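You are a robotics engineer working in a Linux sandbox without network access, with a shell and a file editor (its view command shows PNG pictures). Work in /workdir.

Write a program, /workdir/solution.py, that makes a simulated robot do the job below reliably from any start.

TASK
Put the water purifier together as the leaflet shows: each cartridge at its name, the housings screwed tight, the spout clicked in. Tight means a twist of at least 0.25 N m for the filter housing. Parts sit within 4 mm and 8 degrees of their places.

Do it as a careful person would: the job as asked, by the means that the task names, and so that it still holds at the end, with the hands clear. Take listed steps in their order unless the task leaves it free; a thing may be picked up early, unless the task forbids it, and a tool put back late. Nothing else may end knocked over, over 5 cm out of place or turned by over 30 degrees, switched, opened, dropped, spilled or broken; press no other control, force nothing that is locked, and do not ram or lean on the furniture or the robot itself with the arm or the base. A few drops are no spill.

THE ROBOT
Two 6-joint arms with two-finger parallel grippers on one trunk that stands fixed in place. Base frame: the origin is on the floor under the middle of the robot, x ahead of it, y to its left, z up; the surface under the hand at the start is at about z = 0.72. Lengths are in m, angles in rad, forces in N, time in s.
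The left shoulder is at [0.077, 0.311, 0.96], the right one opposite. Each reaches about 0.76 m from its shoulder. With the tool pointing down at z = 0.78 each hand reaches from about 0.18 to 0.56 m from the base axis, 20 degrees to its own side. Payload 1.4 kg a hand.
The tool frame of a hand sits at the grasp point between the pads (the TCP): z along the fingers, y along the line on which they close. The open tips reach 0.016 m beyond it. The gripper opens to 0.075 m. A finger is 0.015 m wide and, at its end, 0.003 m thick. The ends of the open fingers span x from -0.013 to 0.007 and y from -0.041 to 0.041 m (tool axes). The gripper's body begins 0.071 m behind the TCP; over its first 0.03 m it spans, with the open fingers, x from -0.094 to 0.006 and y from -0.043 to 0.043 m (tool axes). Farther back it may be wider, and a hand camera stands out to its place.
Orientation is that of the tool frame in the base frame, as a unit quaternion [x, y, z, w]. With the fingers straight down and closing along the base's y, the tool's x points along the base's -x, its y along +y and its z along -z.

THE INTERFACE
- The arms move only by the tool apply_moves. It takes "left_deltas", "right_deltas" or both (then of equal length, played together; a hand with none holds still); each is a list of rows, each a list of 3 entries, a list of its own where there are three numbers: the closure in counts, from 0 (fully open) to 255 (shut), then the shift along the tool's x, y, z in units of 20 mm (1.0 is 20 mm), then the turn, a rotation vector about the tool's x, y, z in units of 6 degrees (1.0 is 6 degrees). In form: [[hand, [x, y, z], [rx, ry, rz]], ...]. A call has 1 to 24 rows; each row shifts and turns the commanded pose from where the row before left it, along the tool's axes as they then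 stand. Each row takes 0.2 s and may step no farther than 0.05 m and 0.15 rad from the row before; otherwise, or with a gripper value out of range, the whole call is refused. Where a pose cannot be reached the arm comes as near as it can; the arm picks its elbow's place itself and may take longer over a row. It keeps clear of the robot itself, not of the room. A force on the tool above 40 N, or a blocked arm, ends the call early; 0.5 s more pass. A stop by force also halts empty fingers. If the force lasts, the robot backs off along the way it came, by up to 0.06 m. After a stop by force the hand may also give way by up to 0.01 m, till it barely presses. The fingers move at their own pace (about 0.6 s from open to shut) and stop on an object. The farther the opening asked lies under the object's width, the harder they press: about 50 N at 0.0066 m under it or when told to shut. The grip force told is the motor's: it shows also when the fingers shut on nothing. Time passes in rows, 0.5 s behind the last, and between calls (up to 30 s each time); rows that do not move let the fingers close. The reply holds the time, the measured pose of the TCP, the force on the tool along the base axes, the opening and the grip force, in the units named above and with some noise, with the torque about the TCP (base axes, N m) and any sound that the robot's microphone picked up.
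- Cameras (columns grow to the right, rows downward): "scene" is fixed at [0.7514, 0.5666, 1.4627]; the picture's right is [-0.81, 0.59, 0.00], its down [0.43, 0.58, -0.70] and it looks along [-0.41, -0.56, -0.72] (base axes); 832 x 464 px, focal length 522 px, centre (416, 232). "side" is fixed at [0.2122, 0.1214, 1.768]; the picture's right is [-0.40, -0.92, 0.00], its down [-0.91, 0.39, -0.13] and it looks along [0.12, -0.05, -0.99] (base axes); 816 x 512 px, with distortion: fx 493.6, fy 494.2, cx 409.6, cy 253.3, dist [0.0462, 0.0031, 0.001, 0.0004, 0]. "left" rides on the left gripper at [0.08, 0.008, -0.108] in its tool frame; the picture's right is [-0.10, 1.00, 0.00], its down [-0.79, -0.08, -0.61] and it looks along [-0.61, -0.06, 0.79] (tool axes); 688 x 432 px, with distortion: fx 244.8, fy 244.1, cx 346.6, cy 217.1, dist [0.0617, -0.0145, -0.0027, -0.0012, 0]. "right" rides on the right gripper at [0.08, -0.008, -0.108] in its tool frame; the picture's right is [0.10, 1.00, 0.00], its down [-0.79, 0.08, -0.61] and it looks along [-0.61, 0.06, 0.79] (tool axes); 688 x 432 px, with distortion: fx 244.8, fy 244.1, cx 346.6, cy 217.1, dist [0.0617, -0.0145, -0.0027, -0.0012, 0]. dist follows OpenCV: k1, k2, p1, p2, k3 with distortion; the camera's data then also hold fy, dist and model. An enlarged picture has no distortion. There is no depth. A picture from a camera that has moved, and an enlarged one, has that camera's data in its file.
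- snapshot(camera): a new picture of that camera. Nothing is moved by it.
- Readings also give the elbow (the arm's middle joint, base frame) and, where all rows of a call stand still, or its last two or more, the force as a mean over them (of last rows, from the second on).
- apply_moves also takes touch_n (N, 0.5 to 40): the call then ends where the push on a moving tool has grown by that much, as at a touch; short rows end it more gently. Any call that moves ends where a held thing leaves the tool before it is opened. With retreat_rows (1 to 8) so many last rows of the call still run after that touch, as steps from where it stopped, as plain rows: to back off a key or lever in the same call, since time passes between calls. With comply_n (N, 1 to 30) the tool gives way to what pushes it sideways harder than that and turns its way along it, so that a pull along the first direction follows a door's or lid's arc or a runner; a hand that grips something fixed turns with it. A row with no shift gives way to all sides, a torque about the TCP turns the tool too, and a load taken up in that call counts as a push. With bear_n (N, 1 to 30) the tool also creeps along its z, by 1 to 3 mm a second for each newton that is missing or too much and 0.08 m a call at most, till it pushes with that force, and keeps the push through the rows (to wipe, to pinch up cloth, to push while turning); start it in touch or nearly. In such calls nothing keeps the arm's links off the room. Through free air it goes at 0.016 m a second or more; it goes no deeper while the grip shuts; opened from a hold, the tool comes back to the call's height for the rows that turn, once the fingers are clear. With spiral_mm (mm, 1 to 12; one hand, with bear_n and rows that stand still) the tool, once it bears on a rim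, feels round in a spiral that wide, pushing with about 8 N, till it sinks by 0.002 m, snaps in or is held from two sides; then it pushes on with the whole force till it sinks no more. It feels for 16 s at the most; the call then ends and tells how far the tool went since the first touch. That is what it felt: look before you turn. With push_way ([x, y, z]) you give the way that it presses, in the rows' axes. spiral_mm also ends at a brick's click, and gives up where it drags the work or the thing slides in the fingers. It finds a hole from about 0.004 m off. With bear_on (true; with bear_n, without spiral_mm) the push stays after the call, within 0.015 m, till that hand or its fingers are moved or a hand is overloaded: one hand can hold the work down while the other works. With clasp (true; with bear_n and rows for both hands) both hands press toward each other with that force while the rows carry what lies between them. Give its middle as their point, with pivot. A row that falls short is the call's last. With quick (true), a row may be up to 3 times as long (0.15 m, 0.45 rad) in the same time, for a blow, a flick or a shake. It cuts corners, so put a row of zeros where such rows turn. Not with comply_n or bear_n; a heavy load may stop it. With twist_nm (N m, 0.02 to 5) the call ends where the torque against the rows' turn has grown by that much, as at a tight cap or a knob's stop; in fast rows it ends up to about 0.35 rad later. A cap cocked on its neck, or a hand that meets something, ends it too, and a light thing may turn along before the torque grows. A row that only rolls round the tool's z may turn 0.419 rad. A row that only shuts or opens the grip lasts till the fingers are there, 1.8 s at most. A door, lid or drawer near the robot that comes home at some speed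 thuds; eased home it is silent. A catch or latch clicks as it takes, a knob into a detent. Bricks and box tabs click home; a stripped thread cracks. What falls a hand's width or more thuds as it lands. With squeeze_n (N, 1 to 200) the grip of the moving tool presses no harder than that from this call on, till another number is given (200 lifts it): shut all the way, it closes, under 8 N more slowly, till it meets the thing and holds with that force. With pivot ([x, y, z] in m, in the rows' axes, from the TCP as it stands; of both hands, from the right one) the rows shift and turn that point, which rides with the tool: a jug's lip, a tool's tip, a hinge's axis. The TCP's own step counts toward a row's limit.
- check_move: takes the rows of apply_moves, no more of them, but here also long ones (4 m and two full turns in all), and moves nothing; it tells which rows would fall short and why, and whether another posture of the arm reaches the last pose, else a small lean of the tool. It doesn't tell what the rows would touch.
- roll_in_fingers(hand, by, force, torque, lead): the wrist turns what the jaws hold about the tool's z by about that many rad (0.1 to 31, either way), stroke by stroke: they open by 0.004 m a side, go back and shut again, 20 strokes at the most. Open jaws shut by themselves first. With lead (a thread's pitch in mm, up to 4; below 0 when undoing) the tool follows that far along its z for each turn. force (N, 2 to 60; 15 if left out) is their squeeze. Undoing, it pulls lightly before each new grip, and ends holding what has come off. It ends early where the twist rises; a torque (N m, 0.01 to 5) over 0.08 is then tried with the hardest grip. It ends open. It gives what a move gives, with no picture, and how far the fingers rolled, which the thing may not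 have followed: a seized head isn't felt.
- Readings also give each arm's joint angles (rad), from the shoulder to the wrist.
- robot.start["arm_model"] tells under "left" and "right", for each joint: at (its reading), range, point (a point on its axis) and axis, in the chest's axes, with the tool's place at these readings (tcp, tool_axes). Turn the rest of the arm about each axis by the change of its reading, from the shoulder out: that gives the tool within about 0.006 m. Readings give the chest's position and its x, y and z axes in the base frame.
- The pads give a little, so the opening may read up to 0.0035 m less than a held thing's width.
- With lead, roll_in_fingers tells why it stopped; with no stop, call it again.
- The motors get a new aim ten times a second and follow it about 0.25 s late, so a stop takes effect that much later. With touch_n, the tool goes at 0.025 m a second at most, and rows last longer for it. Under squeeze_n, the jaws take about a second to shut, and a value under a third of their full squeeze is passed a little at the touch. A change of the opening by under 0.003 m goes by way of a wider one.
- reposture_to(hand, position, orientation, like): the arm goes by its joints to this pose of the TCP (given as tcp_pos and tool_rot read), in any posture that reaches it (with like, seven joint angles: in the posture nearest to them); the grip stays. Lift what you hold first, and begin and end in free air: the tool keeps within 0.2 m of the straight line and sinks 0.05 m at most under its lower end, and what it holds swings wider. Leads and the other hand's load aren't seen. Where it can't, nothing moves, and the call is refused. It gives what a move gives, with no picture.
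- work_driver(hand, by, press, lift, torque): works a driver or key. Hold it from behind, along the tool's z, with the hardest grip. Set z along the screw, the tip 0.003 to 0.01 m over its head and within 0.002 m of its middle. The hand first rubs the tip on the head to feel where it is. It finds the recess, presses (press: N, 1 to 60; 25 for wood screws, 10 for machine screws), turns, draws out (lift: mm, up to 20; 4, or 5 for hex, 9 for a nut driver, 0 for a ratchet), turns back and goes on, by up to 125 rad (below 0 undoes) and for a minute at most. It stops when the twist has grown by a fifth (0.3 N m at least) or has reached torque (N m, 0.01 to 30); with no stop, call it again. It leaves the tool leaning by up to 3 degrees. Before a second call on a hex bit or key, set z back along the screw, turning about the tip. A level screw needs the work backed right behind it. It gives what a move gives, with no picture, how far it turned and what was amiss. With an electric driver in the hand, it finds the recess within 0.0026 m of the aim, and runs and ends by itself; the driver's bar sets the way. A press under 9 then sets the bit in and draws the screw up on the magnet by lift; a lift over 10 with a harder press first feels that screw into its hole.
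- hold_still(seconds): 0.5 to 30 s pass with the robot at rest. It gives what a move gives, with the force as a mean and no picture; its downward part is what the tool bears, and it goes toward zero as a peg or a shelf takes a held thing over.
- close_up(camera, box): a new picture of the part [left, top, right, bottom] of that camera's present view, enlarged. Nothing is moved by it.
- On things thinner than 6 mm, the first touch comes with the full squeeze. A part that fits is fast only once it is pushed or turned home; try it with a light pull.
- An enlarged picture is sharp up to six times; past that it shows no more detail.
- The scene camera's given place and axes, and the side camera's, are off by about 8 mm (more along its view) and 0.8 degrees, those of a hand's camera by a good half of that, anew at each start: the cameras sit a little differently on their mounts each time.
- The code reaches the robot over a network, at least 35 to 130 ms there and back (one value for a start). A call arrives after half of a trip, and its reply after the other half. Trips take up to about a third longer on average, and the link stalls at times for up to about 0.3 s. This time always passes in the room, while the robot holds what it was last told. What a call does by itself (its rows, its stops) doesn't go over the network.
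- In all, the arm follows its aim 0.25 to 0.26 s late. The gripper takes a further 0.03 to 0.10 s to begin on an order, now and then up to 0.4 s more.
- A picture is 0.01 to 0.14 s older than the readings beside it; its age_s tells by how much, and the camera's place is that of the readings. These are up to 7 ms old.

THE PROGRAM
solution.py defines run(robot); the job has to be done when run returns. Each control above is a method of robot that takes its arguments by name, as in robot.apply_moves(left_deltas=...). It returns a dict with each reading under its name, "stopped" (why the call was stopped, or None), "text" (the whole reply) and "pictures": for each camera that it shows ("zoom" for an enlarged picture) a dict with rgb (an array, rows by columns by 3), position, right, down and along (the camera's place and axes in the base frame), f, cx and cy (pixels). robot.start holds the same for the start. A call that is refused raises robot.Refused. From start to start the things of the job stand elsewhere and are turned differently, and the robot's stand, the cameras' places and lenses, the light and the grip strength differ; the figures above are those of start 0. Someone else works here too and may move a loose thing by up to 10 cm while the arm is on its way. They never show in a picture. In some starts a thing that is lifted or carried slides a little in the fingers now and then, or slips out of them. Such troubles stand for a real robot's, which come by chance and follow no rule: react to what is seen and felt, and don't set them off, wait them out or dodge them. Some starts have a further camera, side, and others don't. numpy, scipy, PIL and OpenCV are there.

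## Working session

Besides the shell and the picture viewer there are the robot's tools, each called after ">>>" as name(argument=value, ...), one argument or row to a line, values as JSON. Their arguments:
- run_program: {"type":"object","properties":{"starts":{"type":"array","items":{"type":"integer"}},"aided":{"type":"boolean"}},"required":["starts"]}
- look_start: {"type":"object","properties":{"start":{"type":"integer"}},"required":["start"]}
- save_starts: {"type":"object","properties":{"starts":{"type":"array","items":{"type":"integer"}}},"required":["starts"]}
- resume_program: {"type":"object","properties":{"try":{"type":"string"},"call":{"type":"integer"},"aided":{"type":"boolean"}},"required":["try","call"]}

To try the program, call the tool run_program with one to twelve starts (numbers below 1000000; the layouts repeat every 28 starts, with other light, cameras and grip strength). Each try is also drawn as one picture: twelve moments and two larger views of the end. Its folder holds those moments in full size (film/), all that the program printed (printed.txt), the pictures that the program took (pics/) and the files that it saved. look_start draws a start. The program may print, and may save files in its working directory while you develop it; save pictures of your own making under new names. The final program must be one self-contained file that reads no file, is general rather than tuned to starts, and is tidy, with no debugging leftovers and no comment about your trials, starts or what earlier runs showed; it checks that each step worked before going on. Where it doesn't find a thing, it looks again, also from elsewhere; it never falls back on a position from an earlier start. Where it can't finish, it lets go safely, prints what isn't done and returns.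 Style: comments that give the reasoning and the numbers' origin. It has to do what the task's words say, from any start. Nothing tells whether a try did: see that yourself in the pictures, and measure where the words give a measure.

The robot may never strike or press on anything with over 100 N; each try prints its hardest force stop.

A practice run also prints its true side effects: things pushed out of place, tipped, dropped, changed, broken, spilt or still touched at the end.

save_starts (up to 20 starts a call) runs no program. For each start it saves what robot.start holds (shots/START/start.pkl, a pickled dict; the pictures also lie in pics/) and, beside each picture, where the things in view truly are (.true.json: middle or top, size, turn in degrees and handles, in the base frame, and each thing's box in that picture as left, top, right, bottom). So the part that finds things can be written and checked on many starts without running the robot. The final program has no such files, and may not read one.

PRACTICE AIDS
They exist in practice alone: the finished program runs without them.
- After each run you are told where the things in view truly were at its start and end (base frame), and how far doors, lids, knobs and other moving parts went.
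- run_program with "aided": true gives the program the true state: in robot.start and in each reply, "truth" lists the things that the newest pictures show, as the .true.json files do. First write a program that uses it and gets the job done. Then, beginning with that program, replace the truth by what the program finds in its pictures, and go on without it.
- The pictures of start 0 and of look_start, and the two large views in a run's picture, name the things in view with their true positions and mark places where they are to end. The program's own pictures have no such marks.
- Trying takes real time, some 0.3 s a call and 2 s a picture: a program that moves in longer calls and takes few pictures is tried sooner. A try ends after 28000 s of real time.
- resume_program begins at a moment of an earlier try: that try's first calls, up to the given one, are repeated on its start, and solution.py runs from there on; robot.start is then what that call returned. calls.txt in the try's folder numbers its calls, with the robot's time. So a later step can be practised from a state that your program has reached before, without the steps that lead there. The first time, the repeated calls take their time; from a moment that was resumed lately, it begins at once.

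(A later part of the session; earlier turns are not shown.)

```bash
cd /workdir; cat src/70_parts.py src/80_eyes.py src/86_plan.py
```

```text
# ---------------------------------------------------------------- the parts and how they are held

TIP_CORNERS = np.array([[0.006, 0, 0.0155], [-0.0023, 0, 0.0156], [-0.0122, 0, 0.0069]])
SPINS = pose(about_z(np.radians(np.arange(0, 360, 10))))


class Grip:
    """Holds are poses of the tool in the part's frame: a height on its axis that lies at the point
    pad between the fingers, and a lean about the line on which they close.

    A lean of 10 to 25 degrees lets the camera see the foot of the part best. Leaning the other
    way, or by over 60 degrees, it does not see where the part goes: such holds cannot fit it.
    """

    def __init__(self, width, squeeze, stand_off, places, leans, spins=(0,), by_tips=False):
        self.width, self.squeeze, self.stand_off, self.pad = width, squeeze, stand_off, places[0][1]
        holds, leaning, costs = [], [], []
        for (height, pad, cost), lean, spin in itertools.product(places, np.radians(leans), np.radians(spins)):
            rot = hand_axes(spin, lean)
            lowest = ((TIP_CORNERS - pad) @ rot[2]).min() if by_tips else 0
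            hold = pose(rot, Z * (height - lowest) - rot @ pad)
            # The gripper's body begins 0.071 m behind the TCP.
            if by_tips or carry(inverse(hold), circle(width / 2, 0, 1)[0])[:, 2].min() > -0.062:
                holds.append(hold)
                leaning.append(lean)
                costs.append(cost)
        self.holds, self.leans, self.costs = np.array(holds), np.array(leaning), np.array(costs)
        self.fitting_costs = np.where((self.leans >= 0) & (self.leans < 1.1),
                                      2 * np.maximum(0.15 - self.leans, 0) + 2.5 * np.maximum(self.leans - 0.42, 0), np.inf)


LEANS = [-135, -120, -105, -90, -75, -60, -45, -30, -15, 0, 10, 20, 30, 40, 50, 60, 75, 90, 105, 120, 135]
# Points between the pads, in the middle of their width, from deep in the hand to near the tips.
DEEP, MIDDLE, SHALLOW, TIP = np.array([[-0.004, 0, -0.001], [-0.003, 0, 0.004], [0, 0, 0.009], [0.001, 0, 0.012]])
RING_GRIP = Grip(0.055, 45, 0.03, [(-0.001, TIP, 0), (0.0015, TIP, 0.5)], [0, 10, 20, 30, 40], by_tips=True)
PLUG_GRIP = Grip(0.015, 20, 0.035, [(0.0162, SHALLOW, 0)], LEANS[5:-5], by_tips=True)
CARTRIDGE_GRIP = Grip(0.0346, 25, 0.055, [(0.07, MIDDLE, 0), (0.05, MIDDLE, 0.1), (0.05, SHALLOW, 0.4)], LEANS[1:-1])
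HOUSING_GRIP = Grip(0.0512, 30, 0.065, [(0.108, DEEP, 0), (0.075, DEEP, 0.15), (0.066, SHALLOW, 0.4)], LEANS)
SPOUT_GRIP = Grip(0.008, 50, 0.075, [(0.152, DEEP, 0)], [0, 10, 20, 25, 30, 40, 50], [-90, 90])


class Part:
    """A part lies about (mark), is in a hand (holder, hold, in_hand; it came from origin), or has
    been fitted (seat, a pose on the base).

    tilts are those of its axis (degrees) at which it can rest, floors the heights it may rest on.
    """

    def __init__(self, name, shape, grip=None, colour=None, tilts=(0,), floors=(TABLE + 0.004,)):
        self.name, self.shape, self.grip, self.colour, self.tilts, self.floors = name, shape, grip, colour, tilts, floors
        self.mark = self.holder = self.hold = self.in_hand = self.origin = self.seat = None
        self.turns = 0.0

    def stances(self, yaws):
        """Its poses at rest around the origin, with this many headings of a tilted axis."""
        return [self.shape.stance(math.radians(tilt), yaw, floor) for tilt in self.tilts for floor in self.floors
                for yaw in np.arange(yaws if tilt % 180 else 1) * 2 * math.pi / yaws]

    def rivals(self, at):
        """The poses that colour alone cannot tell from this one."""
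        middle = carry(at, self.shape.middle)
        if isinstance(self.shape, Spout):
            return list(about_axis(at[:3, 3], at, np.radians(np.arange(0, 360, 15))))
        if self.shape is PLUG:
            return [shifted(stance, middle * [1, 1, 0]) for stance in self.stances(12)]
        if self.shape is RING and middle[2] > TABLE + 0.024:
            # On a neck it may be wedged (by up to 8 degrees) or hang from the rim (16).
            return [upright(*middle[:2], TABLE + BASE.top)] + [
                shifted(RING.stance(tilt, yaw, TABLE + BASE.top), middle * [1, 1, 0])
                for tilt in np.radians([8, 16]) for yaw in np.arange(8) * math.pi / 4]
        if abs(at[2, 2]) > 0.5:
            return [at]
        turns = np.add.outer([0, math.pi] if self.shape is HOUSING else [0], [-0.13, 0, 0.13]).ravel()
        return list(about_axis(middle, at, turns))


def ease(q, gap):
    """Cost of a posture from its room to the joint limits and to other things (m), and a bent wrist."""
    room = leeway(q)
    costs = (0.03 / np.maximum(room - 0.04, 1e-3) + 0.004 / (np.abs(gap) + 0.002)
             + 0.25 * (q[..., 4] - math.pi / 2) ** 2 + 0.03 * q[..., 5] ** 2)
    return np.where((room > 0.07) & (gap > 0), costs, np.inf)
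# ---------------------------------------------------------------- seeing

class Eyes:
    """Keeps track of where the base and the parts are."""

    def __init__(self, link):
        self.link, self.chart = link, Map()
        self.arms = [Arm(link, name) for name in SIDE]
        self.lenses = {arm: View(arm, link.readings["pictures"][arm.name]) for arm in self.arms}
        self.base = Part("base", BASE)
        self.rings = [Part("seal ring", RING, RING_GRIP, "red", floors=TABLE + np.array([0.002, 0.016, BASE.top]))
                      for _ in range(3)]
        self.cartridges = [Part(name + " cartridge", CARTRIDGES[name], CARTRIDGE_GRIP, colour, (0, 90))
                           for name, colour in (("sediment", "white"), ("carbon", "black"), ("mineral", "green"))]
        self.plugs = [Part("end plug", PLUG, PLUG_GRIP, "yellow", (0, 53, 117, 180)) for _ in range(3)]
        self.housings = [Part("housing", HOUSING, HOUSING_GRIP, "blue", (0, 90.7)) for _ in range(3)]
        self.spout = Part("spout", STORED_SPOUT, SPOUT_GRIP, "chrome")
        self.parts = self.rings + self.cartridges + self.plugs + self.housings + [self.spout]
        self.fixtures, self.vacated, self.bare, self.tours = [], [], None, 0

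    def tool(self, arm):
        return self.chart.tool(arm.side, arm.q)

    def where(self, part):
        if part.holder:
            return self.tool(part.holder) @ part.in_hand
        if part.mark:
            return part.mark.pose
        return None if part.seat is None else self.base.mark.pose @ part.seat

    def known(self, *but):
        """The things whose place is known, with their poses."""
        placed = [(part, self.where(part)) for part in [self.base] + self.parts if part not in but]
        return [(part, at) for part, at in placed if at is not None]

    def picture(self, arm, points=None):
        """An enlarged picture that takes in these points of the room, or all but the lens's rim."""
        lens = self.lenses[arm]
        size, middle = lens.size * 0.884, lens.size * [0.5, 0.442]
        if points is not None:
            pixels = lens.pixels(carry(inverse(self.tool(arm) @ self.chart.on_hand(lens)), points))
            low, high = np.clip(pixels.min(0) - 12, 0, lens.size), np.clip(pixels.max(0) + 12, 0, lens.size)
            size = lens.size * np.clip(((high - low) / lens.size).max(), 0.22, 0.884)
            middle = np.clip((low + high) / 2, size / 2, lens.size - size / 2)
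        box = [int(edge) for edge in (*(middle - size / 2), *(middle + size / 2))]
        view = View(arm, self.link.call("close_up", camera=arm.name, box=box)["pictures"]["zoom"])
        view.hide_hand(inverse(self.chart.on_hand(view)), 0.0015 if self.chart.fingers else 0.007)
        return view

    def screens(self, view, part, at):
        """What may hide a part that has this pose in the view's camera frame."""
        back, middle = inverse(self.chart.camera(view)), carry(at, part.shape.middle)
        found = []
        for where, solids, bore in (screen for other, there in self.known(part) for screen in other.shape.screens(back @ there)):
            (radius, bottom, _), top = solids[0], solids[-1][2]
            centre = carry(where, Z * (bottom + top) / 2)
            wide = math.hypot(radius, (top - bottom) / 2) / length(centre) + (part.shape.reach + 0.02) / length(middle)
            if length(unit(centre) - unit(middle)) < 1.2 * wide:
                found.append((where, solids, bore))
        return found

    def sight(self, view, part, at, spread, slip=0.008):
        """Fit a part near the pose where it is expected in the camera frame, or return None."""
        shape, screens = part.shape, self.screens(view, part, at)
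        pixel = shape.distance(inverse(at)[:3, 3]) / view.f

        def starts():
            yield view.vote(shape, at, 0.003, screens)
            slid = view.slide(shape, at, slip, screens)[0]
            # From coarse to fine, beginning at 4 mm, for when the part is also turned.
            rough = view.fit(shape, slid, spread, screens, np.geomspace(np.clip(0.004 / pixel, 4, 24), 4, 4))
            if rough:
                yield view.vote(shape, rough.pose, 0.002, screens)
            if not rough or best is None or best.support > 0.5:
                yield view.vote(shape, best.pose if best and best.support > 0.65 else slid, 0.006, screens)

        best = None
        for start in starts():
            fit = view.fit(shape, start, spread, screens)
            if fit and fit.count >= 14 and fit.support > (best.support if best else 0):
                best = fit
                if fit.support > shape.plain:
                    break
        return best if best and best.support > shape.plain - 0.2 else None

    def sight_mark(self, view, part, mark):
        at, spread = self.chart.expect(view, mark.pose, mark.spread + spread_of(0.03, 0.003))
        sighting = self.sight(view, part, at, spread, min(0.02, 2 * math.sqrt(spread[3, 3] + spread[4, 4])))
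        note("observe", part.name, sighting and (round(sighting.support, 2), sighting.count), view=view,
             shape=part.shape, at=sighting.pose if sighting else at, screens=self.screens(view, part, at))
        return sighting

    def observe(self, view, part):
        """Add what the view shows of a thing that lies about; if it has moved, start it afresh."""
        mark = part.mark
        sighting = self.sight_mark(view, part, mark)
        if sighting is None:
            return False
        at, spread = self.chart.expect(view, mark.pose, mark.spread)
        misfit = sighting.misfit(at)
        surprise = math.sqrt(misfit @ np.linalg.solve(sighting.root @ spread @ sighting.root.T + np.eye(6), misfit))
        note("  surprise", round(surprise, 1), "shift", (sighting.pose[:3, 3] - at[:3, 3]) * 1e3)
        if surprise > 6:
            part.mark = resting(part.shape, mark.pose, 0.01)
        self.chart.add(view, part.mark, sighting)
        return True

    def observe_held(self, view, part):
        on_hand = self.chart.on_hand(view)
        into = both(on_hand[:3, :3].T)
        # The pads fix the part's axis between them; along them it may slide and pivot.
        pivot = lever_effect(part.in_hand[:3, 3] - part.grip.pad)
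        spread = into @ pivot @ spread_of([0.01, 0.06, 0.02], [0.002, 0.0006, 0.002]) @ pivot.T @ into.T
        sighting = None
        for pivoted in (0, 0.12, -0.12, 0.25, -0.25):
            at = inverse(on_hand) @ pose(about_y(pivoted), part.grip.pad) @ shifted(part.in_hand, -part.grip.pad)
            fit = self.sight(view, part, at, spread)
            if fit and (sighting is None or fit.support > sighting.support):
                sighting = fit
            if sighting and sighting.support > 0.8:
                break
        note("held", part.name, sighting and (round(sighting.support, 2), sighting.count,
             difference(on_hand @ sighting.pose, part.in_hand) * 1e3), view=view,
             shape=part.shape, at=sighting.pose if sighting else at, screens=self.screens(view, part, at))
        if sighting:
            part.in_hand = on_hand @ sighting.pose
        return sighting is not None

    def look(self, arm, points, things):
        """Take a picture of the points and bring these things up to date. Returns those seen."""
        view = self.picture(arm, points)
        seen = [part for part in things if part.holder and self.observe_held(view, part)]
        seen += [part for part in things if part.mark and self.observe(view, part)]
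        if view.sightings:
            self.chart.solve()
        view.forget()
        return seen


def resting(shape, at, doubt, floor_doubt=0.004):
    """A landmark for a thing that rests near this pose, the doubts (m) being how far off it may be."""
    if shape is BASE:
        return Landmark(upright(at[0, 3], at[1, 3], TABLE, heading(at[:3, 0])),
                        spread_of([0.0005, 0.0005, 0.2], [doubt, doubt, 0.0002]))
    if stands(at):
        return Landmark(at if shape is STORED_SPOUT else pose(swing(at[:3, 2], Z) @ at[:3, :3], at[:3, 3]),
                        spread_of([0.015, 0.015, 0.2], [doubt, doubt, floor_doubt]))
    return Landmark(at, spread_of(0.1, [doubt, doubt, floor_doubt]))


def stands(at):
    return bool(at[2, 2] > 0.996)


def widened(points, margin):
    return np.vstack([points + way * margin for way in np.vstack([np.eye(3), -np.eye(3)])])


def corners(shape, at, margin=0.0):
    """Points that span a shape."""
    balls = moved_balls(at, shape.balls())
    return widened(balls[:, :3], balls[:, 3:] + margin)


# ---------------------------------------------------------------- planning

# One carry: the part is taken with the tool at take (in the part's frame), counts from then on as
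# turned, is held by its grip's hold of that number, and goes to the pose place with the tool at put.
Carry = collections.namedtuple("Carry", "cost part arm take turned hold place put to_goal")
END_OVER_END = pose(about_x(math.pi), Z * 0.1)
LIFT, SET_DOWN_COST = 0.04, 1.2


class Planner(Survey):
    """Chooses arm and hold, and a place to set a part down where one hold cannot do it all."""

    # How far (m) the fingers may brush what is next to a part.
    brush = 0.0

    def around(self, arm, part, at):
        """The obstacles of a hand that holds the part at this pose. What the part stands in or on
        is no wider than the part, so it is not in the fingers' way."""
        return [(frame, sizes) for frame, sizes in self.obstacles(arm, part, parked=True)
                if sizes[0] or length((frame - at)[:2, 3]) > 0.008]

    def strain(self, arm, part, at, tools, shifts=(0,), spare=0.008):
        """For a stack of tool poses at a part, the cost of going through these shifts of them with
        the fingers this much wider than the part."""
        on_tool, blocks = hand_balls(part.grip.width + spare), self.around(arm, part, at)
        costs = np.zeros(len(tools))
        for by in shifts:
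            alive = np.flatnonzero(np.isfinite(costs))
            if len(alive):
                q = self.chart.joints(arm.side, shifted(tools, by)[alive])
                costs[alive] = np.maximum(costs[alive], ease(q, self.clearance(arm, q, on_tool, blocks) + self.brush))
        return costs

    def approaches(self, arm, part, at, tools):
        """The open hand comes and goes along its fingers or upright: the cost and the shift of the better way."""
        ways = np.array([-tools[:, :3, 2], np.tile(Z, (len(tools), 1))]) * part.grip.stand_off
        costs = np.array([self.strain(arm, part, at, tools, (way, way / 2)) for way in ways])
        return costs.min(0), ways[(costs[1] < costs[0] - 0.1).astype(int), np.arange(len(tools))]

    def table(self, part, at, spins, shifts, spare=0.008):
        """For each arm, hold and spin of the part about its axis: the cost of holding it there and
        after these shifts, and the cost of getting there. Also the tool poses."""
        tools = at @ spins @ part.grip.holds[:, None]
        holding, coming = np.full((2, 2, *tools.shape[:2]), np.inf)
        for k, arm in enumerate(self.arms):
            alive = (leeway(backward(arm.side, tools)) > 0) & (tools[..., 2, 2] < 0.1) & (abs(tools[..., 2, 1]) < 0.7)
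            holding[k, alive] = self.strain(arm, part, at, tools[alive], shifts, spare)
            alive = np.isfinite(holding[k])
            coming[k, alive] = self.approaches(arm, part, at, tools[alive])[0]
        return holding, coming, tools

    def options(self, part, at, rise=LIFT):
        """For each arm and hold, the cost and the tool pose of the best way to have the part at this
        pose and to take it straight up by rise."""
        *costs, tools = self.table(part, at, SPINS[:1] if part is self.spout else SPINS, (0, Z * rise, Z * rise / 2))
        # Fingers that close on a slant roll a lying part away.
        costs = np.maximum(*costs) + 3 * tools[..., 2, 1] ** 2
        return costs.min(2) + part.grip.costs, tools[np.arange(len(tools)), costs.argmin(2)]

    def spots(self, room, count):
        """Places on the table that are flat and free within this radius, spread over the work space."""
        grid = Grid(0.004)
        free = self.bare.copy()
        for x, y, radius in self.vacated:
            free = np.maximum(free, radius - np.hypot(grid.x - x, grid.y - y))
        flat = (free > room) & (grid.x > 0.22) & (grid.x < 0.6) & (abs(grid.y) < 0.45)
        if not flat.any():
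            return []
        points = np.column_stack([grid.x[flat], grid.y[flat], np.full(flat.sum(), TABLE + 0.01)])
        blocks = self.fixtures + TRUNK + [one for part, at in self.known() if not part.holder
                                          for one in part.shape.blocks(at)]
        gap = gaps(points, np.zeros(len(points)), blocks, 0.1) - room
        merit = np.minimum(free[flat] - room, 0.02) + 0.3 * gap - 0.06 * np.hypot(points[:, 0] - 0.33, points[:, 1])
        merit[gap < 0.005] = -np.inf
        chosen = []
        while len(chosen) < count and merit.max() > -np.inf:
            chosen.append(points[merit.argmax()] * [1, 1, 0])
            merit[np.hypot(*(points - chosen[-1])[:, :2].T) < 0.06] = -np.inf
        return chosen

    def rests(self, part, lying):
        """Poses in which the part could be set down, each with its options."""
        if part is self.spout or lying and len(part.tilts) == 1:
            return []
        if lying:
            poses = [shifted(part.shape.stance(math.radians(part.tilts[1]), yaw, TABLE), spot)
                     for spot in self.spots(max(0.6 * part.shape.reach, 0.025), 4) for yaw in np.arange(8) * math.pi / 4]
        else:
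            poses = [upright(x, y, TABLE) for x, y, _ in self.spots(part.shape.radius + 0.008, 12)]
        return [(at, *self.options(part, at)) for at in poses]

    def starts(self, part):
        """The ways to take a part: its frame's turn, and for each arm and hold the cost and the tool's pose."""
        if part.holder:
            costs = np.full((2, len(part.grip.holds)), np.inf)
            costs[self.arms.index(part.holder), part.hold] = 0
            return [(np.eye(4), costs, np.array([part.grip.holds] * 2))]
        found = []
        for turned in (np.eye(4), END_OVER_END)[:1 + (part in self.cartridges)]:
            costs, tools = self.options(part, part.mark.pose @ turned)
            found.append((turned, costs, inverse(part.mark.pose) @ tools))
        return found

    def easiest(self, parts, goals, rise):
        kind = parts[0]
        starts = [(part, *start) for part in parts for start in self.starts(part) if np.isfinite(start[1]).any()]
        # An end is a pose, for each arm and hold the cost from there on and the tool's pose, and whether it is a goal.
        final = []
        for extra, goal in goals:
            costs, tools = self.options(kind, goal, rise)
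            final.append((goal, costs + kind.grip.fitting_costs + extra, tools, True))
        best, rests, ends = None, [], final
        for lying, good in ((None, 2.4), (False, 7), (True, 0)):
            if lying is not None:
                rests += self.rests(kind, lying) if starts else []
                for _ in range(3):
                    onward = np.min([costs for _, costs, _, _ in ends], 0) if goals else None
                    ends = final + [(at, costs + SET_DOWN_COST + ((costs + onward).min() if goals else 0), tools, False)
                                    for at, costs, tools in rests]
            for (part, turned, taking, takes), (place, putting, puts, to_goal) in itertools.product(starts, ends):
                total = taking + putting
                arm, hold = np.unravel_index(total.argmin(), total.shape)
                if total[arm, hold] < (best.cost if best else np.inf):
                    best = Carry(total[arm, hold], part, self.arms[arm], takes[arm, hold], turned, hold,
                                 place, puts[arm, hold], to_goal)
            if best and best.cost < good:
                break
        return best

    def plan(self, parts, goals=(), rise=LIFT):
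        """The first carry of the easiest way to get one of these like parts to one of the goals, which
        are pairs of an extra cost and a pose; with no goals, to any place of rest."""
        for self.brush in (0, 0.004, 0.008):
            best = self.easiest(parts, goals, rise)
            if best:
                note("PLAN", best.part.name, best.cost, best.arm.name, math.degrees(best.part.grip.leans[best.hold]),
                     best.to_goal, best.place[:3, 3], best.place[2, 2], self.brush)
                return best
        raise Trouble(f"no hand can take the {parts[0].name} to its place")
```

```bash
cd /workdir; cat src/87_carry.py src/88_fit.py
```

```text
# ---------------------------------------------------------------- carrying

def about_place(at, radius, *heights):
    """Points around the axis of a pose."""
    return carry(at, np.vstack([circle(radius, height, 1)[0] for height in heights]))


class Porter(Planner):
    """Picks parts up, brings them to their places and sets them down."""

    def come_near(self, arm, part, tool, spare=0.016):
        """Bring the open hand to its stand-off from a tool pose at the part; returns the shift."""
        at = self.where(part)
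        way = self.approaches(arm, part, at, tool[None])[1][0]
        if self.strain(arm, part, at, tool[None], (0, way / 2), spare + 0.004)[0] == np.inf:
            spare = 0.009
        self.make_room(arm)
        self.travel(arm, shifted(tool, way), part.grip.width + spare)
        return way

    def close_in(self, arm, tool, way):
        self.glide(arm, shifted(tool, unit(way) * 0.012))
        self.glide(arm, tool, 0.004)
        self.settle(arm, tool, np.zeros(3), unit(way), 0.001)

    def grips(self, arm, part):
        """The pads give, so the opening reads up to 0.0035 m less than the width."""
        return abs(arm.opening - part.grip.width + 0.001) < 0.0035

    def close_on(self, arm, part, squeeze):
        arm.set_opening(0, squeeze)
        note("gripped", part.name, arm.opening, arm.reading("finger_force"))
        if not self.grips(arm, part):
            arm.set_opening(part.grip.width + 0.016)
            raise Trouble(f"the fingers missed the {part.name}")

    def inspect(self, arm, part):
        """Look at a loose part from close by. Returns whether it lies as was thought."""
        before = part.mark.pose
        rivals, axis = part.rivals(before), 1 if part is self.spout else 2
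        view = self.picture(arm, np.vstack([corners(part.shape, at, 0.03) for at in [before] + rivals[::4]]))
        rivals = [at for at in rivals if at[:3, axis] @ before[:3, axis] < 0.95]
        if rivals:
            share, mark, _ = self.examine([view], part, rivals)
            if share > max(part.shape.plain - 0.1, self.examine([view], part, [before])[0] + 0.08):
                part.mark = mark
        seen = self.observe(view, part)
        view.forget()
        if not seen:
            raise Trouble(f"the {part.name} is not where it was")
        self.chart.solve()
        return length(self.offset(part, before)) < 0.012 and length((part.mark.pose - before)[:3, axis]) < 0.2

    def offset(self, part, place):
        return (self.where(part) - place)[:3, 3]

    def lift(self, arm, part, least=0.0):
        """Take the held part straight up, off whatever it stands in or over."""
        at = self.where(part)
        tops = [where[2, 3] + other.shape.height for other, where in self.known(part, self.base)
                if length(self.offset(part, where)[:2]) < 0.015]
        rise = max(least, max(tops + [TABLE + BASE.peg_top]) + 0.01 - at[2, 3] if stands(at) else 0)
        if rise > 0:
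            self.glide(arm, shifted(self.tool(arm), Z * rise))

    def pick(self, plan):
        """Grasp a part as planned and lift it, unless a close look shows that it lies otherwise."""
        arm, part = plan.arm, plan.part
        way = self.come_near(arm, part, part.mark.pose @ plan.take)
        if not self.inspect(arm, part):
            return
        at = part.mark.pose
        self.close_in(arm, at @ plan.take, way)
        self.close_on(arm, part, part.grip.squeeze)
        in_hand = inverse(self.tool(arm)) @ at @ plan.turned
        # The pads have pushed the part to the middle, and turned all but the thin ring square to them.
        pinch = Z * carry(part.grip.holds[plan.hold], part.grip.pad)[2]
        square = np.eye(3) if part.shape is RING else swing(in_hand[:3, 2], unit(in_hand[:3, 2] * [1, 0, 1]))
        part.in_hand = pose(square @ in_hand[:3, :3], carry(in_hand, pinch) * [1, 0, 1]) @ pose(at=-pinch)
        part.holder, part.hold, part.origin, part.mark = arm, plan.hold, at, None
        if part is self.spout:
            part.shape = SPOUT_FOOT
        elif stands(at) and part.shape is not RING:
            self.vacated.append((*at[:2, 3], part.shape.radius + 0.012))
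        self.lift(arm, part, LIFT)

    def let_go(self, arm, part, at):
        """Open the hand and take it away from a part that rests at this pose."""
        arm.set_opening(part.grip.width + 0.011)
        if part is self.spout:
            part.shape = STORED_SPOUT if at is part.origin else SPOUT
        part.holder, part.mark = None, resting(part.shape, at, 0.003)
        self.back_off(arm, part)

    def back_off(self, arm, part):
        tool = self.tool(arm)
        self.glide(arm, shifted(tool, self.approaches(arm, part, self.where(part), tool[None])[1][0]), 0.01)

    def set_down(self, arm, part, place, put):
        self.make_room(arm)
        self.travel(arm, shifted(put, Z * LIFT))
        self.look(arm, corners(part.shape, self.where(part), 0.02), [part])
        self.glide(arm, self.over(part, place, 0.016), 0.008)
        # A board may lie under it: the soft joints make up for its 0.008 m.
        self.glide(arm, self.over(part, place, -0.003), 0.003)
        note("set down", part.name, (self.where(part) - place)[:3, 3] * 1e3, np.array(arm.reading("wrist_force")))
        arm.relax()
        self.let_go(arm, part, self.where(part))

    def base_stayed(self, arm, part):
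        """Check on the held part and on the base; if the base has been moved, find it again."""
        before, views = self.base.mark.pose, [self.picture(arm)]
        self.observe_held(views[0], part)
        while not self.find_base(views[-1:]):
            if len(views) == 3:
                raise Trouble("the base is not where it was")
            views.append(self.peer(about_place(before, 0.2, 0), views))
        for view in views:
            view.forget()
        step = difference(self.base.mark.pose, before)
        return len(views) == 1 and length(step[3:]) < 0.015 and length(step[:3]) < 0.1

    def fetch(self, parts, seats, rise):
        """Get one of these like parts into a hand, by rise over one of the seats, which are pairs of
        an extra cost and a pose on the base. Returns the arm and the part."""
        for _ in range(14):
            held = [part for part in parts if part.holder]
            goals = [(extra, self.base.mark.pose @ seat) for extra, seat in seats]
            plan = self.plan(held or parts, goals, rise)
            if not held:
                self.pick(plan)
            if plan.part.holder and not plan.to_goal:
                self.set_down(plan.arm, plan.part, plan.place, plan.put)
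            elif plan.part.holder:
                self.make_room(plan.arm)
                self.travel(plan.arm, shifted(plan.put, Z * rise))
                if self.base_stayed(plan.arm, plan.part):
                    return plan.arm, plan.part
        raise Trouble(f"the {parts[0].name} does not get to its place")


# ---------------------------------------------------------------- fitting the parts

# Heights of the fitted parts' feet over the table, from fits to pictures. A housing comes to rest
# on the start of its thread and goes down 7 mm in three turns.
RING_SEAT, CARTRIDGE_SEAT, PLUG_SEAT, SPOUT_SEAT = 0.03, 0.031, 0.1195, 0.032
THREAD_START, HOUSING_SEAT = 0.042, 0.035


def at_height(seat, height):
    return pose(seat[:3, :3], [*seat[:2, 3], height])


class Fitter(Porter):
    """Puts parts on and into the base. Seats and entries are poses on the thing that takes the part."""

    def align(self, arm, part, anchor, entry, height, tolerance, top):
        """Hold the part this high over an entry of the anchor. Each picture shows both, up to top
        over the part's foot, so the arm's own errors drop out."""
        for _ in range(5):
            place = self.where(anchor) @ entry
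            self.settle(arm, self.over(part, place, height), part.in_hand[:3, 3], Z, 0.7 * tolerance)
            seen = self.look(arm, about_place(place, 0.034, -0.005, height + top), [part, anchor])
            if len(seen) < 2:
                seen = self.look(arm, None, [part, anchor])
            off = self.offset(part, self.where(anchor) @ entry)
            note("ALIGN", part.name, off * 1e3, np.degrees(self.where(part)[:2, 2]), len(seen))
            if len(seen) < 2:
                raise Trouble(f"the {(anchor if part in seen else part).name} is not where it should be")
            if length(off[:2]) < tolerance and abs(off[2] - height) < 0.0022:
                return
        if length(off[:2]) > 2 * tolerance + 0.0005:
            raise Trouble(f"the {part.name} does not come to rest over its place")

    def push(self, arm, part, place, depth, **options):
        """Aim the held part this far below a pose; returns how deep it got. The joints are soft
        (0.35 N a mm), so a part that meets a rim is pressed with a few newtons only."""
        self.glide(arm, self.over(part, place, -depth), 0.003, **options)
        note("PUSH", part.name, depth, self.offset(part, place) * 1e3, np.array(arm.reading("wrist_force")))
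        return -self.offset(part, place)[2]

    def insert(self, arm, part, anchor, entry, depth, tolerance, top):
        """Push the held part home, depth below the entry. The camera is least sure of how far away
        the part is, so after it has met the rim twice, try a little nearer and farther."""
        for aside in (0, 0, 0.0012, -0.0012, 0.0024, -0.0024):
            towards = unit(self.tool(arm)[:3, 0] * [1, 1, 0])
            aim = shifted(entry, aside * towards @ self.where(anchor)[:3, :3])
            self.align(arm, part, anchor, aim, 0.003, tolerance, top)
            place = self.where(anchor) @ aim
            if self.push(arm, part, place, 0.008) > 0.004:
                for force in (None, -4 * Z):
                    if self.push(arm, part, place, depth + 0.001, force=force) > depth - 0.0025:
                        return
            self.glide(arm, self.over(part, place, 0.004), 0.004)
        raise Trouble(f"the {part.name} does not go in")

    def find_at(self, part, seat, arm=None):
        """Look for a part at a seat: with this arm where it is, then from above. Its mark tells what was found."""
        views, part.mark = [], None
        while not part.mark and len(views) < 3:
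            points = corners(part.shape, self.base.mark.pose @ seat, 0.015)
            views.append(self.picture(arm, points) if arm and not views else self.peer(points, views))
            if self.observe(views[-1], self.base):
                self.chart.solve()
            place = self.base.mark.pose @ seat
            share, mark, fits = self.examine(views, part, part.rivals(place) if part.shape is RING else [place])
            if share > part.shape.plain - 0.1 * len(views):
                part.mark = mark
                for view, fit in fits:
                    self.chart.add(view, mark, fit)
                self.chart.solve()
        for view in views:
            view.forget()

    def release(self, arm, part, seat):
        self.let_go(arm, part, self.base.mark.pose @ seat)
        self.find_at(part, seat, arm)

    def sits(self, part, seat):
        """The task allows 4 mm and 8 degrees. A plug has up to 2.8 mm of play, with its cartridge's."""
        off = inverse(self.base.mark.pose @ seat) @ part.mark.pose
        note("SITS", part.name, off[:3, 3] * 1e3, np.degrees(off[:2, 2]))
        return length(off[:2, 3]) < (0.0035 if part.shape is PLUG else 0.0025) and abs(off[2, 3]) < 0.0025 and off[2, 2] > 0.9976

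    def put_ring(self, rings, seat):
        """The ring has 0.6 mm of play and wedges when pushed, so it is let fall from just over the rim."""
        rim = at_height(seat, BASE.neck_top)
        arm, part = self.fetch(rings, [(0, shifted(rim, Z * 0.002))], 0.025)
        self.align(arm, part, self.base, rim, 0.003, 0.0003, 0.012)
        self.release(arm, part, seat)

    def put_cartridge(self, cartridges, seat):
        arm, part = self.fetch(cartridges, [(0, seat)], 0.04)
        self.insert(arm, part, self.base, at_height(seat, BASE.peg_top), BASE.peg_top - CARTRIDGE_SEAT, 0.0006, 0.04)
        arm.relax()
        self.release(arm, part, seat)

    def put_plug(self, plugs, seat):
        """The plug is aimed at the cartridge's own top, which has 1.4 mm of play on the base."""
        arm, part = self.fetch(plugs, [(0, seat)], 0.03)
        host = min(self.cartridges, key=lambda one: length((one.seat - seat)[:2, 3]))
        host.mark = resting(host.shape, self.where(host), 0.002, 0.0003)
        try:
            top = host.shape.height
            self.insert(arm, part, host, pose(at=Z * top), CARTRIDGE_SEAT + top - PLUG_SEAT, 0.0004, 0.03)
            host.seat = inverse(self.base.mark.pose) @ host.mark.pose
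        finally:
            host.mark = None
        arm.relax()
        self.release(arm, part, seat)

    def put_housing(self, housings, seat):
        """First over the plug, where there is 5 mm of play, then exactly over the neck."""
        rim, above = at_height(seat, BASE.neck_top), PLUG_SEAT + PLUG.height + 0.011
        arm, part = self.fetch(housings, [(0, at_height(seat, 0.04))], above - 0.04)
        self.align(arm, part, self.base, rim, above - BASE.neck_top, 0.0015, 0.14)
        for height in (0.07, 0.012):
            if self.push(arm, part, self.base.mark.pose @ rim, -height) < -height - 0.008:
                raise Trouble("the housing does not go over its cartridge")
        self.align(arm, part, self.base, rim, 0.004, 0.0008, 0.14)
        self.push(arm, part, self.base.mark.pose @ rim, 0.01)
        arm.relax()
        self.release(arm, part, seat)

    def put_spout(self, spouts, seat):
        """It swivels in its socket, so it may go in turned if the hand cannot hold it square."""
        seats = [(abs(yaw), seat @ pose(about_z(yaw))) for yaw in np.radians(np.arange(-180, 180, 15))]
        arm, part = self.fetch(spouts, seats, 0.04)
        self.link.heard = ""
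        self.insert(arm, part, self.base, at_height(seat, BASE.socket_top), BASE.socket_top - SPOUT_SEAT, 0.0005, 0.1)
        place = self.base.mark.pose @ seat
        # With no snap heard, push harder, and then try it with a light pull.
        for force in (4, 10):
            if "snap" not in self.link.heard:
                self.push(arm, part, place, 0.001, force=-force * Z)
        if "snap" not in self.link.heard and self.push(arm, part, place, -0.009) < -0.004:
            raise Trouble("the spout does not click in")
        arm.relax()
        self.release(arm, part, seat @ pose(about_z(self.yaw_on_base(part))))

    def yaw_on_base(self, part):
        return heading((inverse(self.base.mark.pose) @ self.where(part))[:3, 0])

    def install(self, parts, seat, put):
        """Have one of these like parts put at the seat, and see it there."""
        lost = [part for part in self.missing() if part in parts]
        if lost:
            # It may have slipped into its place, where a survey does not look.
            self.find_at(lost[0], seat)
        for attempt in range(5):
            loose = [part for part in parts if part.mark or part.holder]
            # A part that is in the hand, or amiss at the seat, has to be dealt with first.
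            first = [part for part in loose if part.holder or length(self.offset(part, self.base.mark.pose @ seat)[:2]) < 0.04][:1]
            if first and first[0].mark and self.sits(first[0], seat):
                first[0].seat, first[0].mark = seat @ pose(about_z(self.yaw_on_base(first[0]))), None
                return
            if not first and (attempt or not loose):
                raise Trouble(f"the {parts[0].name} is not to be seen")
            if attempt < 4:
                put(first or loose, seat)
        raise Trouble(f"the {parts[0].name} does not sit right")
```

```bash
cd /workdir; cat src/89_turn.py src/90_job.py; cat exp/full.py tools/harness.py tools/mk.sh
```

```text
# ---------------------------------------------------------------- turning fitted parts

STEP = math.radians(10)


class Orbit:
    """The way of a hand round the axis of a fitted part, by one hold; spin 0 is the part's seat."""

    def __init__(self, job, arm, part, hold):
        self.job, self.arm, self.part, self.hold, self.spin = job, arm, part, hold, None
        self.seat = part.seat

    def tool(self, spin):
        return self.job.base.mark.pose @ self.seat @ pose(about_z(spin)) @ self.hold

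    def enter(self, spin):
        """Bring the open hand round the part."""
        job, self.spin = self.job, spin
        way = job.come_near(self.arm, self.part, self.tool(spin), 0.013)
        before = job.base.mark.pose
        if not job.look(self.arm, None, [job.base]) or length(job.offset(job.base, before)) > 0.012:
            raise Trouble("the base is not where it was")
        job.close_in(self.arm, self.tool(spin), way)

    def go(self, spin, pace, **options):
        spins = np.linspace(self.spin, spin, 2 + int(abs(spin - self.spin) / STEP))[1:]
        try:
            self.job.glide(self.arm, self.tool(spins), pace, **options)
        finally:
            self.spin = spin + difference(self.job.tool(self.arm), self.tool(spin))[2]

    def open(self):
        self.arm.relax()
        self.arm.set_opening(self.part.grip.width + 0.013)


class Turner(Fitter):
    """Screws the housings down and swivels the spout."""

    def longest_stroke(self, part):
        """The orbit that needs the fewest strokes with the least strain: its highest and lowest spin,
        and the spin at which the hand comes and goes."""
        for self.brush in (0, 0.004):
            holding, coming, _ = self.table(part, self.where(part), SPINS, (0,), 0.013)
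            choices = []
            for arm, hold, spin in zip(*np.nonzero(np.isfinite(coming))):
                costs = np.roll(holding[arm, hold], -spin)
                ahead, behind = (np.append(side < 2, False).argmin() for side in (costs[1:], costs[:0:-1]))
                strain = np.append(costs[:ahead + 1], costs[len(costs) - behind:]).mean() + part.grip.costs[hold]
                choices.append((12 / (ahead + behind + 0.01) + strain + abs(part.grip.leans[hold]) + 0.1 * coming[arm, hold, spin],
                                arm, hold, STEP * (spin + np.array([ahead, -behind, 0]))))
            if choices and min(choices)[0] < 12:
                cost, arm, hold, spins = min(choices)
                note("ORBIT", self.arms[arm].name, math.degrees(part.grip.leans[hold]), part.grip.costs[hold], np.degrees(spins), cost)
                return Orbit(self, self.arms[arm], part, part.grip.holds[hold]), *spins
        raise Trouble("no hand can turn the housing")

    def twist(self, arm):
        return arm.reading("torque")[2]

    def stroke(self, orbit, end, pace):
        """Turn clockwise, bearing down lightly, to the end or until it gets stiff. Returns whether it did.

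        A squeeze of 30 N lets the pads slip at about 0.55 N m, before the base spins on the table.
        """
        self.close_on(orbit.arm, orbit.part, 30)
        stiff = False
        try:
            for spin in np.linspace(orbit.spin, end, 2 + int((orbit.spin - end) / (80 * pace)))[1:]:
                orbit.go(spin, pace, force=-3 * Z, rest=1, twist_nm=0.3)
                note("turn", math.degrees(orbit.spin), np.array(orbit.arm.reading("torque")), np.array(orbit.arm.reading("wrist_force")), orbit.arm.opening)
                stiff = self.twist(orbit.arm) > 0.35
                if stiff:
                    break
        except Stopped:
            stiff = True
        orbit.open()
        return stiff

    def is_tight(self, orbit):
        """Whether the housing stands 0.38 N m, half as much again as is asked. The joints' friction
        shows in the torque, so the same turn is first made with open fingers."""
        orbit.go(orbit.spin - 0.08, 0.006)
        idle, start = self.twist(orbit.arm), orbit.spin
        self.close_on(orbit.arm, orbit.part, 45)
        for angle in (0.04, 0.06, 0.08, 0.1, 0.12, 0.14):
            orbit.go(start - angle, 0.006)
            tight = self.twist(orbit.arm) - idle > 0.38
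            note("TIGHT?", angle, math.degrees(orbit.spin - start), idle, np.array(orbit.arm.reading("torque")), orbit.arm.opening)
            if tight:
                break
        orbit.open()
        return tight

    def tighten(self, seat):
        part = min(self.housings, key=lambda one: np.inf if one.seat is None else length((one.seat - seat)[:2, 3]))
        orbit, start, end, door = self.longest_stroke(part)
        orbit.enter(door)
        stiff, most = False, part.turns + 4.2
        while part.turns < most:
            orbit.go(start, 0.02)
            if stiff and self.is_tight(orbit):
                break
            self.look(orbit.arm, None, [self.base])
            # The thread has three turns; a stop comes late, so the last of them goes slowly.
            stiff = self.stroke(orbit, end, 0.02 if part.turns + (start - end) / (2 * math.pi) < 2.8 else 0.01)
            part.turns += max(start - orbit.spin, 3 * STEP) / (2 * math.pi)
            note("STROKE", part.turns * 360, stiff)
        else:
            stiff = False
        orbit.go(door, 0.02)
        self.back_off(orbit.arm, part)
        if not stiff:
            raise Trouble("the housing does not get tight")
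        part.seat = at_height(part.seat, HOUSING_SEAT)
        self.find_at(part, part.seat, orbit.arm)
        down, part.mark = part.mark and self.sits(part, part.seat), None
        if not down:
            raise Trouble("the housing is tight but not down on its seal")

    def swivel(self, seat):
        """Turn the spout until its arch points to the labels, within half of the 8 degrees allowed."""
        part = self.spout
        for _ in range(6):
            yaw = self.yaw_on_base(part)
            note("SPOUT YAW", math.degrees(yaw))
            if abs(yaw) < math.radians(4):
                return
            spins = np.linspace(0, -yaw, 2 + int(abs(yaw) / STEP))
            holding, coming, _ = self.table(part, self.where(part), pose(about_z(spins)), (0,), 0.013)
            costs = np.maximum.accumulate(holding, 2) + coming[..., :1] + coming + 8 * abs(spins + yaw)
            arm, hold, last = np.unravel_index(costs[..., 1:].argmin(), costs[..., 1:].shape)
            if costs[arm, hold, last + 1] == np.inf:
                break
            orbit = Orbit(self, self.arms[arm], part, part.grip.holds[hold])
            note("SWIVEL", orbit.arm.name, hold, np.degrees(spins[last + 1]))
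            orbit.enter(0)
            self.close_on(orbit.arm, part, part.grip.squeeze)
            orbit.go(spins[last + 1], 0.008)
            part.seat = part.seat @ pose(about_z(orbit.spin))
            orbit.open()
            self.back_off(orbit.arm, part)
            self.find_at(part, part.seat, orbit.arm)
            if not part.mark or not self.sits(part, seat):
                raise Trouble("the spout is not in its socket")
            part.seat, part.mark = seat @ pose(about_z(self.yaw_on_base(part))), None
        raise Trouble("the spout cannot be turned to the front")


# ---------------------------------------------------------------- the job

class Job(Turner):
    def steps(self):
        """The leaflet's steps; within each, the neck that is hardest to reach comes first."""
        def reach(neck):
            return min(length(carry(self.base.mark.pose, [*BASE.necks[neck], 0]) - shoulder(side)) for side in SIDE.values())

        necks = sorted(range(3), key=reach, reverse=True) if self.base.mark else range(3)
        steps = []
        for height, put in ((RING_SEAT, self.put_ring), (CARTRIDGE_SEAT, self.put_cartridge),
                            (PLUG_SEAT, self.put_plug), (THREAD_START, self.put_housing)):
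            for neck in necks:
                # The labels read sediment, carbon, mineral, towards the socket.
                parts = {RING_SEAT: self.rings, CARTRIDGE_SEAT: self.cartridges[neck:neck + 1],
                         PLUG_SEAT: self.plugs, THREAD_START: self.housings}[height]
                seat = upright(*BASE.necks[neck], height)
                steps.append((f"fit the {parts[0].name} at neck {neck + 1}", self.install, parts, seat, put))
                if parts is self.housings:
                    steps.append((f"tighten the housing at neck {neck + 1}", self.tighten, seat))
        seat = upright(*BASE.socket, SPOUT_SEAT)
        return steps + [("click the spout in", self.install, [self.spout], seat, self.put_spout),
                        ("turn the spout to the front", self.swivel, seat)]

    def free_hands(self):
        """Set down what the hands still hold, and open them. The spout cannot stand, so it is kept."""
        for arm in self.arms:
            part = self.held_by(arm)
            if part and not self.grips(arm, part):
                part.holder = None
            elif part:
                self.lift(arm, part)
                if part is not self.spout:
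                    plan = self.plan([part])
                    self.set_down(arm, part, plan.place, plan.put)
            if not self.held_by(arm) and arm.closure == 255:
                arm.relax()
                arm.set_opening(arm.opening + 0.013)

    def persist(self, step, *arguments):
        """Do a step; after a mishap, free the hands, take stock and try again."""
        for attempt in range(5):
            try:
                if attempt:
                    self.free_hands()
                    if not self.spout.holder:
                        self.survey()
                return step(*arguments)
            except Trouble as trouble:
                print(f"Mishap: {trouble}.")
                note("TROUBLE", str(trouble))
        raise Trouble("five attempts have failed")

    def put_spout_back(self):
        arm, part = self.spout.holder, self.spout
        if arm:
            self.travel(arm, part.origin @ pose(at=Z * LIFT) @ inverse(part.in_hand))
            self.push(arm, part, part.origin, 0.001)
            self.let_go(arm, part, part.origin)

    def leave(self):
        for step in (self.free_hands, self.put_spout_back, *(functools.partial(self.park, arm) for arm in self.arms)):
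            try:
                step()
            except Trouble as trouble:
                print(f"While clearing away: {trouble}.")

    def work(self):
        to_do = self.steps()
        try:
            self.persist(self.survey)
            to_do = self.steps()
            while to_do:
                note("=====", to_do[0][0], self.link.readings["time_s"])
                self.persist(*to_do[0][1:])
                to_do.pop(0)
        except Trouble as trouble:
            print(f"Giving up: {trouble}.")
        self.leave()
        print("Not done: " + "; ".join(step[0] for step in to_do) + "." if to_do else "The purifier is put together.")


def run(robot):
    Job(Link(robot)).work()
def run(robot):
    import traceback
    robot=Rec(robot); J=Job(Link(robot)); P=Job.persist
    def persist(s,step,*a):
        try: return P(s,step,*a)
        finally: robot.save()
    Job.persist=persist
    try: J.work()
    except Exception: note('CRASH',traceback.format_exc()); print(traceback.format_exc())
    finally: robot.save(); print('time',J.link.readings['time_s'],'calls',len(robot.log),_NOTES[-1])
# ---- development harness (not part of the final program)
import pickle as _pk, time as _tm, io as _io, os as _os
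np.set_printoptions(precision=2,suppress=True,linewidth=200)
def _strip(r):
    r=dict(r)
    if r.get('pictures'): r['pictures']={k:{a:b for a,b in c.items() if a!='rgb'} for k,c in r['pictures'].items()}
    return r
_REC=[None]; _NOTES=[]; _FITS=[]
class Rec:
    def __init__(s,robot,skip=0):
        s._r=robot; s.start=robot.start; s.Refused=robot.Refused; s.log=[None]*skip+[dict(n=skip,name='start',res=_strip(robot.start))]; s.t0=_tm.time(); _REC[0]=s
    def __getattr__(s,name):
        if name.startswith('_'): raise AttributeError(name)
        def f(**k):
            t=_tm.time()
            try: r=getattr(s._r,name)(**k)
            except s.Refused as e:
                s.log.append(dict(n=len(s.log),name=name,args=k,refused=str(e))); raise
            s.log.append(dict(n=len(s.log),name=name,args=k,res=_strip(r),wall=_tm.time()-t,t=t-s.t0))
            if r.get('stopped'): note('STOPPED',name,r['stopped'])
            if 'heard' in r.get('text','') or 'sound' in r.get('text',''): note('SOUND',[l for l in r['text'].split('\n') if 'heard' in l or 'sound' in l])
            return r
        return f
    def save(s):
        _pk.dump(s.log,open('log.pkl','wb')); _pk.dump(_FITS,open('fits.pkl','wb')); note('wall',round(_tm.time()-s.t0),'robot',round(sum(l.get('wall',0) for l in s.log if l)))
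        open('notes.txt','w').write('\n'.join(_NOTES)+'\n')
def _fmt(a):
    if isinstance(a,(tuple,list)): return '('+' '.join(map(_fmt,a))+')'
    if isinstance(a,(float,np.floating)): return '%.4g'%a
    if isinstance(a,np.ndarray): return np.array2string(a,precision=3 if abs(a).max(initial=0)<1 else 1,suppress_small=True).replace('\n','')
    return str(a)
def note(*a,view=None,shape=None,at=None,screens=()):
    n=len(_REC[0].log)-1 if _REC[0] else 0
    _NOTES.append('%d '%n+' '.join(map(_fmt,a)))
    if not _REC[0]: print(_NOTES[-1])
    if view is not None and _REC[0]:
        if not hasattr(view,'dbg'): view.dbg=view.rgb[...,::-1].copy(); view.dbgn=n
        own,px,ac,st=view.outline(shape,at,screens); _FITS.append((n,_NOTES[-1],at))
        if len(px):
            off,ok=view.find_edges(px,ac,st,2); ok&=abs(off)<1.2
            for p,k in zip(px,ok): cv2.circle(view.dbg,tuple((p*8).round().astype(int).tolist()),8,(0,255,0) if k else (255,0,255),-1,cv2.LINE_AA,3)
        cv2.imwrite('fit_%04d.jpg'%view.dbgn,view.dbg)
def _named(): return {k:v for k,v in globals().items() if isinstance(v,type) and v.__module__==Rec.__module__ or isinstance(v,(Lathe,Base,Grip))}|{'C'+k:v for k,v in CARTRIDGES.items()}
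def checkpoint(job,name):
    names={id(v):k for k,v in _named().items()}; link=job.link
    class P(_pk.Pickler):
        def persistent_id(s,o):
            if o is link: return 'LINK'
            if isinstance(o,np.ndarray) and o.size>50000: return 'NONE'
            return names.get(id(o))
    n=len(_REC[0].log)-1
    with open('ck_%s.pkl'%name,'wb') as f: P(f).dump((job,n))
    note('CHECKPOINT',name,n)
def restore(path,robot):
    link=Link(robot); named=_named()|{'LINK':link,'NONE':None}
    class U(_pk.Unpickler):
        def persistent_load(s,k): return named[k]
    job,n=U(open(path,'rb')).load(); link.robot=Rec(robot,n) if hasattr(robot,'apply_moves') else robot
    return job
#!/bin/sh
cd /workdir; cat src/*.py tools/harness.py exp/$1.py > solution.py; python3 -m py_compile solution.py
```

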